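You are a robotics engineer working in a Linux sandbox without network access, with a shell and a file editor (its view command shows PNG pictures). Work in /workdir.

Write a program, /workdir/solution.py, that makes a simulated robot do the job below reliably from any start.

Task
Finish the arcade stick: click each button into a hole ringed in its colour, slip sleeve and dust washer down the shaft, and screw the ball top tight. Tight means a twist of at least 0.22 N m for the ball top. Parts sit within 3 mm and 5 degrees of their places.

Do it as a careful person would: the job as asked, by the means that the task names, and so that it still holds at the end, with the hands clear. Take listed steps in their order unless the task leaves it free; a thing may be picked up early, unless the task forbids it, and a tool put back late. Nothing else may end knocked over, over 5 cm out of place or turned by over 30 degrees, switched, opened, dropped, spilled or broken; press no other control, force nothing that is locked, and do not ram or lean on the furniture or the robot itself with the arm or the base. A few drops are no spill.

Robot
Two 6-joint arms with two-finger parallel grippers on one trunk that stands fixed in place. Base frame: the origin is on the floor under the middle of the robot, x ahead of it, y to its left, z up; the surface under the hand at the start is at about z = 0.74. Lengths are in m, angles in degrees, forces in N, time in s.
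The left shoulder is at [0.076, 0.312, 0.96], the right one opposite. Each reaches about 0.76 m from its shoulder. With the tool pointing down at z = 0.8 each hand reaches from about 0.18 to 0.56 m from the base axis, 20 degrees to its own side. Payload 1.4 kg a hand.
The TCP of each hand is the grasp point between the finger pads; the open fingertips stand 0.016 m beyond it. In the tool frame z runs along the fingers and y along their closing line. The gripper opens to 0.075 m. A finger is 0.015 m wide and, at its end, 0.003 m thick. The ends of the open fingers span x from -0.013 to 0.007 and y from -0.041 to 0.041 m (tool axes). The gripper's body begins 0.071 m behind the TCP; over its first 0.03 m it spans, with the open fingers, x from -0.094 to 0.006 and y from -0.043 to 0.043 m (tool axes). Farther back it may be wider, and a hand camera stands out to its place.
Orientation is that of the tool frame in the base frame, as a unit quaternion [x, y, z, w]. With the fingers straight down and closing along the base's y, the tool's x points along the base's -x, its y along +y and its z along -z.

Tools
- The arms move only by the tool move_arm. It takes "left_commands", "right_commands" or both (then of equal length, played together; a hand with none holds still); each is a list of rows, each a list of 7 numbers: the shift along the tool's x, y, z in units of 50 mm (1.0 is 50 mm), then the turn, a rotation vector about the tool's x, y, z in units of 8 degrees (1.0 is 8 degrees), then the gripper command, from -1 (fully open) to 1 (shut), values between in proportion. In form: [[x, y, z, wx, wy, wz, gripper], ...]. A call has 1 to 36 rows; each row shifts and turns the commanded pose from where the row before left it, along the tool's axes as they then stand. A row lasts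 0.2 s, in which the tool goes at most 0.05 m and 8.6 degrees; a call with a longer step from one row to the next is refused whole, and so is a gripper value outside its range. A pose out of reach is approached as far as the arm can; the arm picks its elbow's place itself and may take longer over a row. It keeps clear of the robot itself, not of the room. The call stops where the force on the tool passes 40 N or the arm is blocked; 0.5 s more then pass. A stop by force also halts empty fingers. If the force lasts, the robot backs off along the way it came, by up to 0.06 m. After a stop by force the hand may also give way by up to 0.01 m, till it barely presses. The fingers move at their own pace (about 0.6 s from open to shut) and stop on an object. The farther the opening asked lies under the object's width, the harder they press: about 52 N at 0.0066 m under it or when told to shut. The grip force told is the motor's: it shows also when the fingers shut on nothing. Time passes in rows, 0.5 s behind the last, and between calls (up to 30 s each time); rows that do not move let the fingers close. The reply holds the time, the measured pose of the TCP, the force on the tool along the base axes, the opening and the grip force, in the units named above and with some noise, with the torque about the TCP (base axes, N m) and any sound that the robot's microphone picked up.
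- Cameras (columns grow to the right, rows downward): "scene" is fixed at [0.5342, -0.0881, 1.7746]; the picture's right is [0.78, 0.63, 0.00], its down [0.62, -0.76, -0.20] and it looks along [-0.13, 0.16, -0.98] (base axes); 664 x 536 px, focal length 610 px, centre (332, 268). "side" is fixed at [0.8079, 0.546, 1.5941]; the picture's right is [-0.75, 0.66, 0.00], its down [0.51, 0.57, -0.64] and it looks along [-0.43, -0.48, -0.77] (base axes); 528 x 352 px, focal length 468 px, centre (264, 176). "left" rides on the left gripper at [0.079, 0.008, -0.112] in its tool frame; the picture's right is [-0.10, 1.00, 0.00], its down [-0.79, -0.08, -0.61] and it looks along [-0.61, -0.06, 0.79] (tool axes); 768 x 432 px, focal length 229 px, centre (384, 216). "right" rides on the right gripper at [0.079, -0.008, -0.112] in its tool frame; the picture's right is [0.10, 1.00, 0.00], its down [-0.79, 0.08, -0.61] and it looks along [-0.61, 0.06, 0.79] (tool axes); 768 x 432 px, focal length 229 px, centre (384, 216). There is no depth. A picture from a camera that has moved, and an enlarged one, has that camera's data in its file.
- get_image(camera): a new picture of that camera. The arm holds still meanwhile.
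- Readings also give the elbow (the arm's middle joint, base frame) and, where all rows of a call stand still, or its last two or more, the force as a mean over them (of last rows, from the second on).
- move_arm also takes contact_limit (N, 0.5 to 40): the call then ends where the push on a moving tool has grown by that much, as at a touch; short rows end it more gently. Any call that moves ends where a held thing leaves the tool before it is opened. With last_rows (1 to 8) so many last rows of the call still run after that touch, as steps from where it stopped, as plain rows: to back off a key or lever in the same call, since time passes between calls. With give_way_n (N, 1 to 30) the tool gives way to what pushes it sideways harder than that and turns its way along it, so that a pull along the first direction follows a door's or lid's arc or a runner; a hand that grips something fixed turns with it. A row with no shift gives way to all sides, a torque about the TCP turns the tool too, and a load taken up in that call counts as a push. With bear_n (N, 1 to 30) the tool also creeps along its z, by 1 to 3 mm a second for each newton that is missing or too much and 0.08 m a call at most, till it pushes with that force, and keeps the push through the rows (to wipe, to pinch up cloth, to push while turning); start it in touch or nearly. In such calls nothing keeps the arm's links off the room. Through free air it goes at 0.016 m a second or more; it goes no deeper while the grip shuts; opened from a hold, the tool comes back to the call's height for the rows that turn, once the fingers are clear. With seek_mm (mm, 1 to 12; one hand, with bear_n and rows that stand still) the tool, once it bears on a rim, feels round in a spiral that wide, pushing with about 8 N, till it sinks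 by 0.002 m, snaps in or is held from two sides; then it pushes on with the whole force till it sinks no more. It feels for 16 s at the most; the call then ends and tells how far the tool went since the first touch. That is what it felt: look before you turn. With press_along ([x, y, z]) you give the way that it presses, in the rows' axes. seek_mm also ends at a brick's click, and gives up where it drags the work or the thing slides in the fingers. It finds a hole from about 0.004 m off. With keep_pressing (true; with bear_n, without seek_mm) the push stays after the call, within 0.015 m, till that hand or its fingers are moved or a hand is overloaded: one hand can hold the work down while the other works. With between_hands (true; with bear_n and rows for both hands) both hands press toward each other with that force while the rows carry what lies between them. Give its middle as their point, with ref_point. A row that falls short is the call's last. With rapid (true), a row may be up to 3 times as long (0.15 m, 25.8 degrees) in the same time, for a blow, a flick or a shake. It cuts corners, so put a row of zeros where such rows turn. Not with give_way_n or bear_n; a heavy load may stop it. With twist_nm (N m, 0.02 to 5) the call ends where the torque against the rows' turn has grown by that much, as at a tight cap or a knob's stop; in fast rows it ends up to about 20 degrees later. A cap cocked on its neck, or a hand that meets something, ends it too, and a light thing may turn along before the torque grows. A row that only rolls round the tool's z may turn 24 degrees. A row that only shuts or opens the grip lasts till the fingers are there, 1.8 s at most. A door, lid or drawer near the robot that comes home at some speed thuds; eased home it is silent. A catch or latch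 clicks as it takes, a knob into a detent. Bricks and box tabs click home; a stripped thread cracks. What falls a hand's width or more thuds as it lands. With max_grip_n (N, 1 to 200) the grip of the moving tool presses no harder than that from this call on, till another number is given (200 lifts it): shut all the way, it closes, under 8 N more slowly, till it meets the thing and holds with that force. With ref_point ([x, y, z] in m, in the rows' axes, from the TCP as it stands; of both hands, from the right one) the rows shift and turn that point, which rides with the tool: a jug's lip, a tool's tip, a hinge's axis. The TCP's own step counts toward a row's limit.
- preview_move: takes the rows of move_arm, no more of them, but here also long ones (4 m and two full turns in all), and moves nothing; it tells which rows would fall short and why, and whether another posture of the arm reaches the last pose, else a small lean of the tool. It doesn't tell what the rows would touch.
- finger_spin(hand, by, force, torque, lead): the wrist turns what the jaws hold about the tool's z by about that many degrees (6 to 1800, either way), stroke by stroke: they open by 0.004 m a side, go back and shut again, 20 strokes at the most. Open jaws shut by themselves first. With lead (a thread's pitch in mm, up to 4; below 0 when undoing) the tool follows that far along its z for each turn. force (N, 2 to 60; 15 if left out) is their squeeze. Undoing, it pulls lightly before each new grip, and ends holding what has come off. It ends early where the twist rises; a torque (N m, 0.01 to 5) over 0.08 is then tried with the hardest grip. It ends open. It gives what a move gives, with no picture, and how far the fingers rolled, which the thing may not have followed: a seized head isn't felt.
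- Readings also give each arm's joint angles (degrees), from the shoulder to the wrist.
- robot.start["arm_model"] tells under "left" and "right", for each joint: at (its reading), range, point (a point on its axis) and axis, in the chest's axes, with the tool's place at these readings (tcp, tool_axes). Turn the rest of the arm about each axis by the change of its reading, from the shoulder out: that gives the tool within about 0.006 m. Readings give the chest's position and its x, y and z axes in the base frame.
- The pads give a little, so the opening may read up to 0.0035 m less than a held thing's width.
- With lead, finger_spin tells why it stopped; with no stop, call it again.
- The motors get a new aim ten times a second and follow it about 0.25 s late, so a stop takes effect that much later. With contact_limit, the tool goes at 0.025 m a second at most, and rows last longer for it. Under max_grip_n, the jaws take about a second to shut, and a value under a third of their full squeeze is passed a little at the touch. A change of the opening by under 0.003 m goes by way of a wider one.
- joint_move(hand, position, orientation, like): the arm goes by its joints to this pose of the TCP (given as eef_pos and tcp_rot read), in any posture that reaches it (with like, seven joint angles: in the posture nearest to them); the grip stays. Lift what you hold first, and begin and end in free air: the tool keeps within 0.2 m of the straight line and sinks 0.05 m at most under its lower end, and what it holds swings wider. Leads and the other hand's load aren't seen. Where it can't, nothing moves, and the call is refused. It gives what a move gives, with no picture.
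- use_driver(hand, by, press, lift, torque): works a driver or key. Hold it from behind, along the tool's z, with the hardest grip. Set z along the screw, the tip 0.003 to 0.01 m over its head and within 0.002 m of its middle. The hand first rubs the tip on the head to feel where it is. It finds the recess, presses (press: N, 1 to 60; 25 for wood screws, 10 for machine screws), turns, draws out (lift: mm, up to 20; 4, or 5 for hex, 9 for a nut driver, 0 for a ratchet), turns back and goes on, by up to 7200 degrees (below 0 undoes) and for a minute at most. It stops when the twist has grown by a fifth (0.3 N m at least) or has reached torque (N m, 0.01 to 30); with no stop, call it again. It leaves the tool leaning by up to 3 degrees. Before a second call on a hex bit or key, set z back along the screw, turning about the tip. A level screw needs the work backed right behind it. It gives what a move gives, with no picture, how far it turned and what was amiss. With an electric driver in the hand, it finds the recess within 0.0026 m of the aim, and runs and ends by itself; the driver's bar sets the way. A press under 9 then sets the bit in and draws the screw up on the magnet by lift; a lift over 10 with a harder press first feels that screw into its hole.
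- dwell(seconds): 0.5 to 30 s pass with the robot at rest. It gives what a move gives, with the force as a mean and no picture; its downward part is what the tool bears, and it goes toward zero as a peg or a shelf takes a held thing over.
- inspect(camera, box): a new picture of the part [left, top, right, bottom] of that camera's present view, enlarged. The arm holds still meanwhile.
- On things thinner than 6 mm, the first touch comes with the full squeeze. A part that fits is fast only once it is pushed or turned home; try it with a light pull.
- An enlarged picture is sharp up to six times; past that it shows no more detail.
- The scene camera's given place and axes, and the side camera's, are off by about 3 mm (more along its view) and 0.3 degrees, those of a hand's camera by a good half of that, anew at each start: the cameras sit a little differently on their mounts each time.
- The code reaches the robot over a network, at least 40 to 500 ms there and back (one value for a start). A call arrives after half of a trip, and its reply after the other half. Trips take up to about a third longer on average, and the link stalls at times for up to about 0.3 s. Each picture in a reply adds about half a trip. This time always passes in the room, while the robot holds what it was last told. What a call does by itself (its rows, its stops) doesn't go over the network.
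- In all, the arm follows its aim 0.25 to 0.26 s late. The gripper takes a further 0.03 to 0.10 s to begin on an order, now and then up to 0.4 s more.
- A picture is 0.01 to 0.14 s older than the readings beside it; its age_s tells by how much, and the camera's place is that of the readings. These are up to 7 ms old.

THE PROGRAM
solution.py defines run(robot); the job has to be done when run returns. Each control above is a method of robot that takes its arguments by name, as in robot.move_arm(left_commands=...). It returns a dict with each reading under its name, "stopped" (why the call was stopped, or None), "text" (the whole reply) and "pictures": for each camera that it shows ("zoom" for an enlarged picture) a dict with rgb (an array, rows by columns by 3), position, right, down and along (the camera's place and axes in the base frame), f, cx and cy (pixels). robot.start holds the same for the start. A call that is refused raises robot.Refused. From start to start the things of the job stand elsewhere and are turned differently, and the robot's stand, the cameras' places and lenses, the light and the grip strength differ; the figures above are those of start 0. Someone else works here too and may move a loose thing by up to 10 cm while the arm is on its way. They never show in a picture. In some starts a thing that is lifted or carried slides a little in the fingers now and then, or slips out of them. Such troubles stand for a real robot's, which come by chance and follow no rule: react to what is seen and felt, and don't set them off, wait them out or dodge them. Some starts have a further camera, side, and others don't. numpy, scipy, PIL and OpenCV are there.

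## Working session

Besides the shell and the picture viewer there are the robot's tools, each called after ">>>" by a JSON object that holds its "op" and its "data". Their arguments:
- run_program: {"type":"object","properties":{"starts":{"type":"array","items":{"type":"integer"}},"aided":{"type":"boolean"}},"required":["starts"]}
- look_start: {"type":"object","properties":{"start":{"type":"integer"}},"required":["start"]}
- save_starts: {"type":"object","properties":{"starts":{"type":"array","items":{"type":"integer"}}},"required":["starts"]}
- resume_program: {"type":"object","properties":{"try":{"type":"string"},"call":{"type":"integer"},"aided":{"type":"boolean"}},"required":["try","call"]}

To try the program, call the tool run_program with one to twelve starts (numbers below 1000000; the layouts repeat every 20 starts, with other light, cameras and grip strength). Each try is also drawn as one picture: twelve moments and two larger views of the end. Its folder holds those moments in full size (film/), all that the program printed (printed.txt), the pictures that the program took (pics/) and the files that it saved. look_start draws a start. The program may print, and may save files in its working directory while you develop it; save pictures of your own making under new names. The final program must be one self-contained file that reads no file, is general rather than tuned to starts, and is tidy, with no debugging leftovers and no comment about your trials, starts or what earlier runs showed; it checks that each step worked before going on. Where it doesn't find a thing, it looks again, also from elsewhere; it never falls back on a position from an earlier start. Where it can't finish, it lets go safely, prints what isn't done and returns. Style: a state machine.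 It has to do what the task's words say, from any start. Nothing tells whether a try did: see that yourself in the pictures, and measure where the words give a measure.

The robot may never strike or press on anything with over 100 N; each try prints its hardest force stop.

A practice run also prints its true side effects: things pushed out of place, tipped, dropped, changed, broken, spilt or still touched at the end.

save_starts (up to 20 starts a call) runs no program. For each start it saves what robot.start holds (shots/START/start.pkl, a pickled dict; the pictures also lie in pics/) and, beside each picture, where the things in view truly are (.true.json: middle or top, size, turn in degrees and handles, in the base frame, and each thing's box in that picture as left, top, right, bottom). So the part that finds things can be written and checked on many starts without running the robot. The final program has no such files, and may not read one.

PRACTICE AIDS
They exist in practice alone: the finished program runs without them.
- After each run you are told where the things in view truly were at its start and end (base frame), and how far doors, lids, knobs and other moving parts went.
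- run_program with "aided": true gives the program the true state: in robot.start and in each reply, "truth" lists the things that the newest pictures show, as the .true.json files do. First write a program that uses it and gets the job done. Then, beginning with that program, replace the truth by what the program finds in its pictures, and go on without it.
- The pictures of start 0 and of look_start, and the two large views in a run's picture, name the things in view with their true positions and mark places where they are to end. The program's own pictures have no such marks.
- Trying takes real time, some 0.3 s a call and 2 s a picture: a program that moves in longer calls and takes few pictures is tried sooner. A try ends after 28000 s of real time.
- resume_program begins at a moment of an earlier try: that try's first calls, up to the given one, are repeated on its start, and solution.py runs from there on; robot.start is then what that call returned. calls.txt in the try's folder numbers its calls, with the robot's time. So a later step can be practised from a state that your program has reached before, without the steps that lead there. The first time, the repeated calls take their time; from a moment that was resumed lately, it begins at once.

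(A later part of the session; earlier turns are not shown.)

```bash
cd /workdir; grep -v '^$' runs/008_start3/printed.txt
```

```text
== #0 survey None None None lean 0.0 swing 0.0 tries 0
  #1 2s l at(262.5 479.4 979.9) lag(2.5 -0.6 -0.1) 0.6 F(1.6 2.1 1.1) Tz -0.03 w 74.9 elb 108  
  #2 4s r at(280.3 -448.6 987.0) lag(20.3 31.4 7.0) 11.9 F(6.9 12.1 4.6) Tz 0.99 w 73.6 elb 108  
    case (441.0 53.1 798.0) [('dust ', '(64.0 254.0 -39.0)', 0), ('ball ', '(46.3 176.2 -50.0)', 0), ('sleev', '(76.5 205.3 -50.0)', 0)]
== #6 plan None None None lean 0.0 swing 0.0 tries 0
  #7 8s l at(-129.9 360.5 83.4) lag(1.9 0.2 1.4) 0.6 F(-0.7 0.0 1.1) Tz 0.08 w 74.9 elb 119  
  #9 8s l at(-130.1 360.5 83.4) lag(1.7 0.2 1.4) 0.6 F(-0.1 0.8 1.3) Tz 0.03 w 74.9 elb 119  
  #11 10s l at(-131.1 359.8 81.3) lag(0.7 -0.6 -0.7) 0.1 F(0.3 -1.0 -0.9) Tz 0.01 w 19.8 elb 119  
    calib left True (-1.4 -2.0 -1.7)
  #13 13s l at(-52.6 69.9 112.4) lag(-2.6 -0.1 2.4) 0.4 F(-1.5 0.2 -0.6) Tz 0.02 w 19.8 elb 104  
    #14 pnp 602 0.85 jump(9.7 9.8 -3.1) 2.0
== #14 approach sleeve left (-6.0 84.0) lean 10 swing 0.0 tries 0
  #15 16s l at(76.1 203.5 17.8) lag(0.1 -1.7 2.8) 0.6 F(0.3 -0.5 0.7) Tz 0.00 w 29.7 elb 78  
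    #16 pnp 86 0.95 jump(6.2 -8.9 5.1) 0.8
    #16 fit sleeve 0.90 tool(13.7 10.5 52.1) ax(-10.1 0.1) moved(-1.8 -0.1 -0.1)
== #16 grasp sleeve left (-6.0 84.0) lean 10 swing 10 tries 0
  #17 19s l at(78.2 207.6 -6.1) lag(0.8 0.8 3.5) 0.4 F(0.1 -0.6 0.8) Tz 0.03 w 29.7 elb 81  
    #18 fit sleeve 0.91 tool(5.2 -2.2 23.8) ax(-8.6 0.1) moved(0.8 0.1 -0.8)
  #19 20s l at(76.6 206.2 -8.0) lag(0.5 1.4 1.9) 0.3 F(0.6 -0.3 0.3) Tz -0.01 w 29.7 elb 82  
    #20 fit sleeve 0.89 tool(3.5 -2.5 22.2) ax(-8.4 0.1) moved(0.2 -1.3 -0.0)
  #21 21s l at(76.0 205.5 -8.3) lag(-0.1 2.8 0.2) 0.4 F(-3.0 0.2 -0.2) Tz -0.03 w 29.7 elb 82  
    #22 fit sleeve 0.90 tool(3.1 -2.0 21.9) ax(-8.2 0.1) moved(-0.2 -1.4 -0.5)
  #23 23s l at(77.5 201.3 -19.0) lag(1.1 0.5 2.6) 0.4 F(-2.0 0.5 0.7) Tz 0.00 w 29.7 elb 82  
    #24 fit sleeve 0.75 tool(2.7 1.9 11.1) ax(-7.9 0.0) moved(0.7 0.5 0.2)
  #25 24s l at(77.1 202.1 -21.0) lag(2.0 -0.3 2.7) 0.4 F(0.5 -0.1 0.5) Tz -0.03 w 29.7 elb 82  
    #26 fit sleeve 0.76 tool(1.7 1.8 8.8) ax(-7.9 -0.0) moved(-0.2 1.0 0.1)
  #27 25s l at(76.7 203.1 -21.0) lag(1.6 0.7 2.7) 0.4 F(-0.9 0.0 -0.2) Tz -0.03 w 13.1 elb 82  
== #27 carry sleeve left (-6.0 84.0) lean 10 swing 10 tries 0
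  #28 28s l at(-8.4 84.3 77.1) lag(-1.8 0.1 1.4) 0.4 F(0.2 0.1 1.5) Tz -0.01 w 12.7 elb 90  
    #29 fit sleeve 0.91 tool(2.5 0.4 8.2) ax(-5.8 1.2) moved(1.3 0.3 -0.5)
== #29 line_up sleeve left (-6.0 84.0) lean 10 swing 10 tries 0
    #30 pnp 657 0.88 jump(-0.3 8.7 -3.2) 0.6 FOOT(-2.3 10.1 47.0)(-2.6 2.3)
  #31 30s l at(-4.7 84.1 71.6) lag(-1.0 1.3 1.4) 0.4 F(-1.6 1.1 -0.4) Tz -0.01 w 12.7 elb 84  
    #32 pnp 647 0.88 jump(0.6 0.6 0.3) 0.2 FOOT(1.1 1.6 44.9)(-0.6 0.9)
  #33 31s l at(-4.2 82.5 65.7) lag(-0.3 0.8 2.7) 0.3 F(-4.5 1.7 -0.3) Tz 0.00 w 12.7 elb 84  
    #34 pnp 644 0.89 jump(0.0 0.3 -0.0) 0.0 FOOT(0.9 -0.1 38.6)(-0.0 -0.0)
  #35 32s l at(-3.7 82.8 65.7) lag(0.9 0.7 4.6) 0.4 F(-0.1 -0.1 0.6) Tz 0.03 w 12.7 elb 84  
    #36 pnp 633 0.87 jump(-0.2 0.0 -0.0) 0.0 FOOT(1.1 -0.3 38.5)(-0.1 0.0)
  #37 33s l at(-5.2 82.8 62.7) lag(0.6 0.5 3.4) 0.3 F(0.6 -0.2 0.5) Tz -0.02 w 12.7 elb 84  
    #38 pnp 647 0.90 jump(0.3 0.3 -0.0) 0.0 FOOT(-0.0 0.2 35.8)(0.0 -0.0)
== #38 insert sleeve left (-6.0 84.0) lean 10 swing 10 tries 0
  #39 34s l at(-4.9 82.4 55.9) lag(0.6 0.1 3.7) 0.3 F(0.4 -0.2 -0.5) Tz 0.01 w 12.7 elb 85  
    #40 pnp 641 0.90 jump(-0.0 -0.1 -0.1) 0.0 FOOT(-0.1 -0.7 29.1)(-0.1 -0.0)
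  #41 36s l at(-4.2 83.1 47.3) lag(1.2 0.2 5.2) 0.2 F(0.2 0.1 0.0) Tz 0.00 w 12.7 elb 86  
    #42 pnp 629 0.89 jump(-0.2 -0.4 0.2) 0.1 FOOT(0.4 -0.2 20.7)(0.0 -0.3)
  #43 37s l at(-5.1 82.1 40.4) lag(0.8 -0.6 3.7) 0.1 F(1.4 -0.6 0.6) Tz -0.03 w 12.7 elb 87  
    #44 pnp 622 0.89 jump(0.2 0.6 0.2) 0.0 FOOT(-0.2 0.2 13.1)(-0.0 -0.3)
== #44 let_down sleeve left (-6.0 84.0) lean 10 swing 10 tries 0
  #45 39s l at(-4.2 83.3 40.2) lag(1.6 -0.1 3.3) 0.3 F(-0.3 0.7 0.0) Tz -0.03 w 22.5 elb 87  
  #46 40s l at(-6.5 83.9 69.4) lag(-0.8 0.5 -2.4) 0.4 F(-3.0 1.7 -1.3) Tz 0.01 w 22.5 elb 83  
    #47 pnp 624 0.89 jump(-0.2 -0.6 -0.6) 0.0
== #48 plan sleeve left (-6.0 84.0) lean 10 swing 10 tries 0
== #48 approach dust washer left (-6.0 84.0) lean 10 swing 10 tries 0
  #49 43s l at(63.8 255.0 9.6) lag(0.7 1.0 5.1) 0.4 F(0.6 -0.2 1.2) Tz 0.03 w 49.5 elb 86  
    #50 pnp None
    #50 fit dust washer 0.96 tool(11.4 8.0 48.2) ax(-11.8 1.5) moved(3.0 8.6 0.7)
== #50 grasp dust washer left (-6.0 84.0) lean 10 swing 0 tries 0
  #51 45s l at(60.0 262.5 -21.8) lag(0.4 0.3 2.6) 0.3 F(-0.1 -0.2 0.1) Tz 0.01 w 49.5 elb 89  
    #52 fit dust washer 0.94 tool(2.1 0.7 18.7) ax(-9.7 -0.5) moved(0.4 0.4 0.8)
  #53 46s l at(60.1 262.8 -28.8) lag(0.4 -0.1 3.0) 0.4 F(0.6 -0.3 0.9) Tz -0.02 w 49.5 elb 89  
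    #54 fit dust washer 0.96 tool(1.2 0.6 11.7) ax(-9.8 -0.5) moved(0.0 0.4 0.1)
  #55 48s l at(60.3 262.4 -28.7) lag(0.6 -0.5 3.1) 0.4 F(3.9 -0.2 2.3) Tz 0.05 w 36.9 elb 89  
== #55 carry dust washer left (-6.0 84.0) lean 10 swing 0 tries 0
  #56 51s l at(-5.4 85.1 61.1) lag(1.2 0.8 0.6) 0.4 F(-0.5 -0.4 0.7) Tz 0.01 w 36.9 elb 91  
    #57 fit dust washer 0.94 tool(0.9 -0.1 11.2) ax(-9.7 0.6) moved(-0.4 -0.1 -0.2)
== #57 line_up dust washer left (-6.0 84.0) lean 10 swing 0 tries 0
    #58 pnp 555 0.87 jump(-0.7 -0.3 -0.2) 0.1 FOOT(1.0 -0.2 49.3)(0.4 1.1)
  #59 53s l at(-6.3 84.6 48.7) lag(1.9 0.7 2.6) 0.5 F(2.7 -1.7 0.8) Tz -0.02 w 36.9 elb 93  
    #60 pnp 527 0.87 jump(0.4 0.6 -0.1) 0.1 FOOT(1.0 0.8 36.5)(-0.3 0.1)
  #61 54s l at(-7.2 83.7 42.0) lag(1.4 -0.0 3.2) 0.4 F(2.4 -0.2 0.3) Tz -0.04 w 36.9 elb 94  
    #62 pnp 503 0.87 jump(0.1 0.2 0.1) 0.0 FOOT(-0.3 -0.4 30.2)(-0.3 0.2)
  #63 55s l at(-7.6 85.3 40.0) lag(0.7 1.0 2.6) 0.5 F(2.3 -1.8 1.5) Tz 0.01 w 36.9 elb 94  
    #64 pnp 502 0.89 jump(-0.3 -0.4 -0.3) 0.0 FOOT(-1.2 -0.3 27.8)(-0.3 0.2)
  #65 56s l at(-8.6 84.3 39.2) lag(-1.1 0.0 1.5) 0.4 F(-1.1 0.0 0.6) Tz -0.02 w 36.9 elb 94  
    #66 pnp 502 0.89 jump(0.0 0.0 0.1) 0.0 FOOT(-1.3 -0.3 27.6)(-0.3 0.1)
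  #67 57s l at(-7.0 83.9 39.4) lag(-0.7 -0.7 0.7) 0.4 F(-0.1 0.2 0.0) Tz -0.02 w 36.9 elb 94  
    #68 pnp 502 0.89 jump(-0.1 -0.3 0.1) 0.1 FOOT(0.0 -1.0 27.4)(-0.2 0.1)
  #69 58s l at(-6.2 83.8 40.2) lag(0.2 -1.5 0.4) 0.4 F(0.0 0.4 -0.5) Tz 0.01 w 36.9 elb 94  
    #70 pnp 498 0.87 jump(-0.8 -1.1 -0.2) 0.1 FOOT(0.5 -1.3 28.2)(-0.3 0.1)
  #71 60s l at(-7.0 82.9 39.9) lag(0.7 -2.4 0.1) 0.4 F(-0.1 -0.4 1.1) Tz -0.03 w 36.9 elb 94  
    #72 pnp 513 0.90 jump(0.1 -0.1 0.2) 0.0 FOOT(0.4 -1.2 28.1)(-0.3 0.1)
  #73 60s l at(-8.2 84.9 39.3) lag(-0.3 -1.5 -1.1) 0.2 F(3.4 -2.0 -0.1) Tz 0.07 w 36.9 elb 94  
    #74 pnp 485 0.87 jump(0.1 -0.2 -0.4) 0.1 FOOT(-1.2 0.1 26.7)(0.0 -0.0)
  #75 62s l at(-8.7 84.8 38.1) lag(-2.0 -1.2 -3.3) 0.3 F(-0.4 -0.4 -0.8) Tz -0.02 w 36.9 elb 94  
    #76 pnp 488 0.88 jump(0.1 0.3 0.1) 0.1 FOOT(-1.7 0.4 26.8)(0.1 -0.1)
  #77 63s l at(-6.7 83.9 41.6) lag(-1.6 -2.1 -1.6) 0.2 F(-1.5 0.5 0.3) Tz 0.00 w 36.9 elb 93  
    #78 pnp 515 0.90 jump(0.0 -0.1 0.1) 0.0 FOOT(0.3 -0.5 29.9)(-0.1 0.0)
  #79 64s l at(-6.3 84.6 41.8) lag(-0.9 -1.8 -0.2) 0.2 F(-0.7 -0.4 0.1) Tz 0.04 w 36.9 elb 93  
    #80 pnp 511 0.89 jump(-0.1 -0.2 0.1) 0.0 FOOT(0.5 -0.1 29.9)(-0.0 -0.0)
  #81 65s l at(-6.4 84.2 41.7) lag(-0.5 -2.1 0.9) 0.2 F(1.5 0.6 0.3) Tz -0.02 w 36.9 elb 93  
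    #82 pnp 516 0.90 jump(0.1 0.2 -0.0) 0.0 FOOT(0.5 -0.1 29.7)(-0.1 -0.0)
  #83 66s l at(-6.8 84.9 40.7) lag(-0.5 -1.7 1.0) 0.2 F(-0.1 -0.7 0.6) Tz -0.01 w 36.9 elb 94  
    #84 pnp 514 0.90 jump(-0.1 -0.1 0.1) 0.0 FOOT(0.2 0.3 29.2)(-0.0 -0.0)
== #84 insert dust washer left (-6.0 84.0) lean 10 swing 0 tries 0
  #85 67s l at(-6.2 85.3 36.0) lag(0.3 -1.0 3.2) 0.5 F(-0.3 -0.3 1.4) Tz -0.01 w 36.9 elb 94  
    #86 pnp 500 0.88 jump(0.1 -0.3 0.2) 0.0 FOOT(1.0 0.7 24.4)(-0.4 0.1)
  #87 69s l at(-6.3 84.0 35.3) lag(1.0 -1.2 12.2) 0.5 F(0.2 0.1 6.8) Tz 0.00 w 36.9 elb 95  
    #88 pnp 500 0.88 jump(0.2 1.2 0.6) 0.1 FOOT(1.0 0.6 24.2)(-0.4 0.2)
  #89 70s l at(-9.4 85.6 44.7) lag(-2.6 1.3 -6.0) 0.7 F(-0.4 -0.5 -1.5) Tz 0.01 w 36.9 elb 93  
    #90 fit dust washer 0.93 tool(1.0 -0.1 11.2) ax(-9.8 0.6) moved(0.0 -0.0 -0.1)
== #90 line_up dust washer left (-6.0 84.0) lean 10 swing 0 tries 1
    #91 pnp 500 0.88 jump(0.3 0.8 -1.1) 0.1 FOOT(-2.3 1.8 31.8)(0.6 -0.4)
  #92 72s l at(-6.5 84.1 45.3) lag(-2.1 0.6 -1.3) 0.3 F(-2.1 0.7 -0.2) Tz -0.03 w 36.9 elb 93  
    #93 pnp 518 0.88 jump(0.1 0.1 0.4) 0.1 FOOT(0.4 -0.3 33.9)(0.2 -0.1)
  #94 73s l at(-3.8 84.6 43.9) lag(0.8 0.7 1.7) 0.3 F(-3.5 1.3 0.5) Tz 0.04 w 36.9 elb 93  
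    #95 pnp 519 0.88 jump(-0.3 -0.6 0.2) 0.2 FOOT(2.0 -1.4 32.3)(-0.1 0.1)
  #96 74s l at(-6.5 84.0 41.8) lag(0.3 -0.7 2.8) 0.3 F(1.5 -0.9 0.5) Tz -0.02 w 36.9 elb 93  
    #97 pnp 503 0.88 jump(-0.1 -0.5 -0.2) 0.1 FOOT(0.4 -0.6 29.5)(0.0 0.0)
  #98 75s l at(-6.1 84.4 41.0) lag(1.0 -0.3 3.2) 0.2 F(-0.8 0.3 0.5) Tz -0.01 w 36.9 elb 93  
    #99 pnp 515 0.90 jump(-0.2 -0.5 0.0) 0.1 FOOT(0.6 -0.6 29.2)(0.0 0.0)
  #100 76s l at(-6.8 84.2 40.3) lag(1.1 -0.6 3.1) 0.2 F(0.7 0.4 0.3) Tz 0.01 w 36.9 elb 94  
    #101 pnp 499 0.88 jump(-0.2 0.0 0.1) 0.0 FOOT(0.0 -0.4 28.4)(0.1 -0.0)
== #101 insert dust washer left (-6.0 84.0) lean 10 swing 0 tries 1
  #102 78s l at(-6.5 84.3 35.8) lag(1.6 -0.9 5.5) 0.2 F(0.2 0.9 2.8) Tz 0.03 w 36.9 elb 94  
    #103 pnp 499 0.88 jump(0.0 0.0 0.2) 0.0 FOOT(0.5 -0.1 24.3)(-0.1 0.1)
  #104 79s l at(-6.3 84.6 35.5) lag(2.3 -0.6 15.0) 0.5 F(1.4 -0.9 8.8) Tz 0.01 w 36.9 elb 95  
    #105 pnp 500 0.88 jump(-0.0 -0.2 0.7) 0.0 FOOT(0.7 0.1 24.1)(-0.4 0.1)
  #106 80s l at(-9.7 85.7 46.9) lag(-2.8 1.3 -3.7) 1.0 F(0.9 -0.4 -0.1) Tz -0.02 w 36.9 elb 93  
    #107 fit dust washer 0.92 tool(1.0 -0.1 11.2) ax(-9.9 0.6) moved(-0.0 -0.0 0.0)
== #107 line_up dust washer left (-6.0 84.0) lean 10 swing 0 tries 2
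    #108 pnp 500 0.88 jump(0.0 0.7 -1.2) 0.1 FOOT(-2.7 1.9 33.6)(0.9 -0.5)
  #109 82s l at(-7.2 85.6 48.3) lag(-2.6 2.1 -3.7) 1.0 F(-1.2 0.1 -0.3) Tz 0.07 w 36.9 elb 93  
    #110 pnp 526 0.88 jump(0.1 0.2 -0.3) 0.1 FOOT(-0.4 0.6 36.4)(0.3 -0.1)
  #111 83s l at(-4.5 83.2 46.8) lag(-0.4 -0.1 2.2) 0.2 F(0.6 -0.1 0.5) Tz 0.00 w 36.9 elb 93  
    #112 pnp 535 0.87 jump(0.2 0.5 0.4) 0.1 FOOT(3.0 -1.2 35.3)(-0.6 0.3)
  #113 84s l at(-7.5 85.6 44.4) lag(-0.9 0.7 -1.7) 0.6 F(1.3 -1.3 1.0) Tz 0.00 w 36.9 elb 94  
    #114 pnp 510 0.87 jump(0.1 -0.3 0.0) 0.0 FOOT(-0.4 0.5 32.3)(-0.1 0.1)
  #115 85s l at(-6.6 84.7 42.5) lag(-0.6 0.6 -0.2) 0.3 F(0.4 0.0 0.3) Tz 0.02 w 36.9 elb 94  
    #116 pnp 522 0.89 jump(-0.1 0.1 -0.1) 0.1 FOOT(0.4 0.1 30.5)(-0.4 0.3)
== #116 insert dust washer left (-6.0 84.0) lean 10 swing 0 tries 2
  #117 87s l at(-6.2 83.6 38.8) lag(0.3 -0.5 3.1) 0.3 F(-0.3 0.2 1.3) Tz -0.01 w 36.9 elb 95  
    #118 pnp 523 0.89 jump(0.1 0.3 0.0) 0.0 FOOT(1.3 -0.8 27.2)(-0.9 0.5)
  #119 88s l at(-8.1 84.5 26.9) lag(-0.6 -0.6 1.2) 0.1 F(-1.5 1.3 0.1) Tz -0.04 w 36.9 elb 95  
    #120 pnp 489 0.90 jump(0.0 -0.2 0.4) 0.0 FOOT(-0.9 0.1 15.9)(0.2 -0.1)
  #121 89s l at(-6.1 84.3 21.8) lag(0.5 -0.5 3.6) 0.3 F(0.1 0.3 0.7) Tz 0.02 w 36.9 elb 95  
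    #122 pnp 485 0.88 jump(-0.1 -0.2 -0.1) 0.1 FOOT(0.9 -0.8 10.1)(-0.1 0.0)
== #122 let_down dust washer left (-6.0 84.0) lean 10 swing 0 tries 2
  #123 91s l at(-6.7 84.3 20.0) lag(-0.0 -0.4 2.0) 0.2 F(2.6 -0.5 0.7) Tz 0.03 w 46.6 elb 95  
  #124 92s l at(-8.7 86.1 48.7) lag(-2.1 1.5 -4.3) 0.5 F(-0.9 0.3 -1.7) Tz 0.00 w 46.6 elb 92  
    #125 pnp 511 0.88 jump(-0.4 -0.6 -0.4) 0.1
== #126 plan dust washer left (-6.0 84.0) lean 10 swing 0 tries 2
== #126 approach ball top left (-6.0 84.0) lean 10 swing 0 tries 0
  #127 96s l at(46.1 173.4 26.2) lag(0.2 -2.1 3.3) 0.5 F(0.3 -0.1 0.1) Tz 0.02 w 42.7 elb 82  
    #128 pnp None
    #128 fit ball top 0.73 tool(13.1 15.9 66.9) ax(-11.1 -1.2) moved(5.0 14.4 6.2)
== #128 grasp ball top left (-6.0 84.0) lean 10 swing 70 tries 0
  #129 99s l at(30.7 181.2 -9.7) lag(-0.7 -0.5 0.0) 0.2 F(1.5 -0.5 0.2) Tz -0.02 w 42.7 elb 90  
    #130 fit ball top 0.87 tool(6.8 -1.6 26.7) ax(-10.1 -2.5) moved(1.6 0.3 -4.9)
  #131 100s l at(29.1 179.0 -7.3) lag(-2.2 0.3 -4.9) 0.7 F(-0.4 0.7 -1.0) Tz 0.01 w 42.7 elb 90  
    #132 fit ball top 0.88 tool(6.7 -2.1 29.3) ax(-9.9 -1.1) moved(1.1 -0.4 -0.4)
  #133 101s l at(29.9 176.0 -2.7) lag(-1.7 0.1 -5.2) 0.7 F(0.1 -0.8 -0.9) Tz -0.04 w 42.7 elb 89  
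    #134 fit ball top 0.90 tool(5.3 -0.6 33.6) ax(-8.2 0.9) moved(1.0 -0.7 -0.3)
  #135 103s l at(32.6 175.4 -18.4) lag(0.8 0.1 3.2) 0.4 F(-0.8 0.3 0.3) Tz 0.01 w 42.7 elb 90  
    #136 fit ball top 0.56 tool(1.9 3.0 20.5) ax(-6.7 -0.0) moved(-1.6 0.6 2.2)
  #137 104s l at(30.8 176.1 -27.7) lag(0.8 -1.3 3.4) 0.5 F(1.1 -0.2 -0.4) Tz 0.02 w 42.7 elb 91  
    #138 fit ball top 0.57 tool(-0.2 1.2 11.1) ax(-7.3 0.0) moved(-0.4 0.5 -0.5)
  #139 106s l at(30.3 176.1 -28.5) lag(0.3 -1.3 2.6) 0.4 F(1.1 -0.5 1.9) Tz 0.02 w 33.6 elb 91  
== #139 carry ball top left (-6.0 84.0) lean 10 swing 70 tries 0
  #140 110s l at(-8.6 87.8 73.0) lag(0.1 2.5 0.2) 0.6 F(2.9 -1.2 0.1) Tz 0.06 w 33.6 elb 90  
    #141 fit ball top 0.91 tool(0.2 -0.1 9.2) ax(-9.7 -0.2) moved(1.5 -0.1 -0.5)
== #141 line_up ball top left (-6.0 84.0) lean 10 swing 70 tries 0
    #142 pnp 584 0.88 jump(0.4 0.4 0.3) 0.2 FOOT(-1.6 2.3 48.6)(0.4 -0.0)
  #143 111s l at(-5.6 85.4 65.3) lag(1.2 1.8 1.6) 0.3 F(-0.3 -0.1 1.3) Tz 0.00 w 33.6 elb 90  
    #144 pnp 592 0.89 jump(0.1 0.4 0.3) 0.0 FOOT(1.4 0.8 41.5)(0.2 0.1)
  #145 112s l at(-6.4 85.2 60.4) lag(1.5 1.9 0.9) 0.3 F(-2.1 1.5 1.1) Tz 0.04 w 33.6 elb 91  
    #146 pnp 567 0.88 jump(0.1 0.7 -0.2) 0.1 FOOT(0.7 0.4 36.4)(0.2 0.0)
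  #147 113s l at(-6.9 84.6 60.4) lag(1.5 1.1 1.0) 0.3 F(-0.5 0.5 -0.2) Tz -0.04 w 33.6 elb 91  
    #148 pnp 570 0.89 jump(-0.3 -0.5 -0.0) 0.0 FOOT(0.3 -0.2 36.3)(0.2 0.1)
== #148 insert ball top left (-6.0 84.0) lean 10 swing 70 tries 0
  #149 114s l at(-7.6 83.5 56.6) lag(1.4 0.2 2.6) 0.1 F(2.1 -0.7 1.1) Tz -0.05 w 33.6 elb 92  
    #150 pnp 563 0.88 jump(0.6 0.7 -0.3) 0.0 FOOT(0.8 0.6 31.7)(-0.1 -0.3)
== #150 screw ball top left (-6.0 84.0) lean 10 swing 70 tries 0
Not done: not yet
END calls 150 wall 208
```

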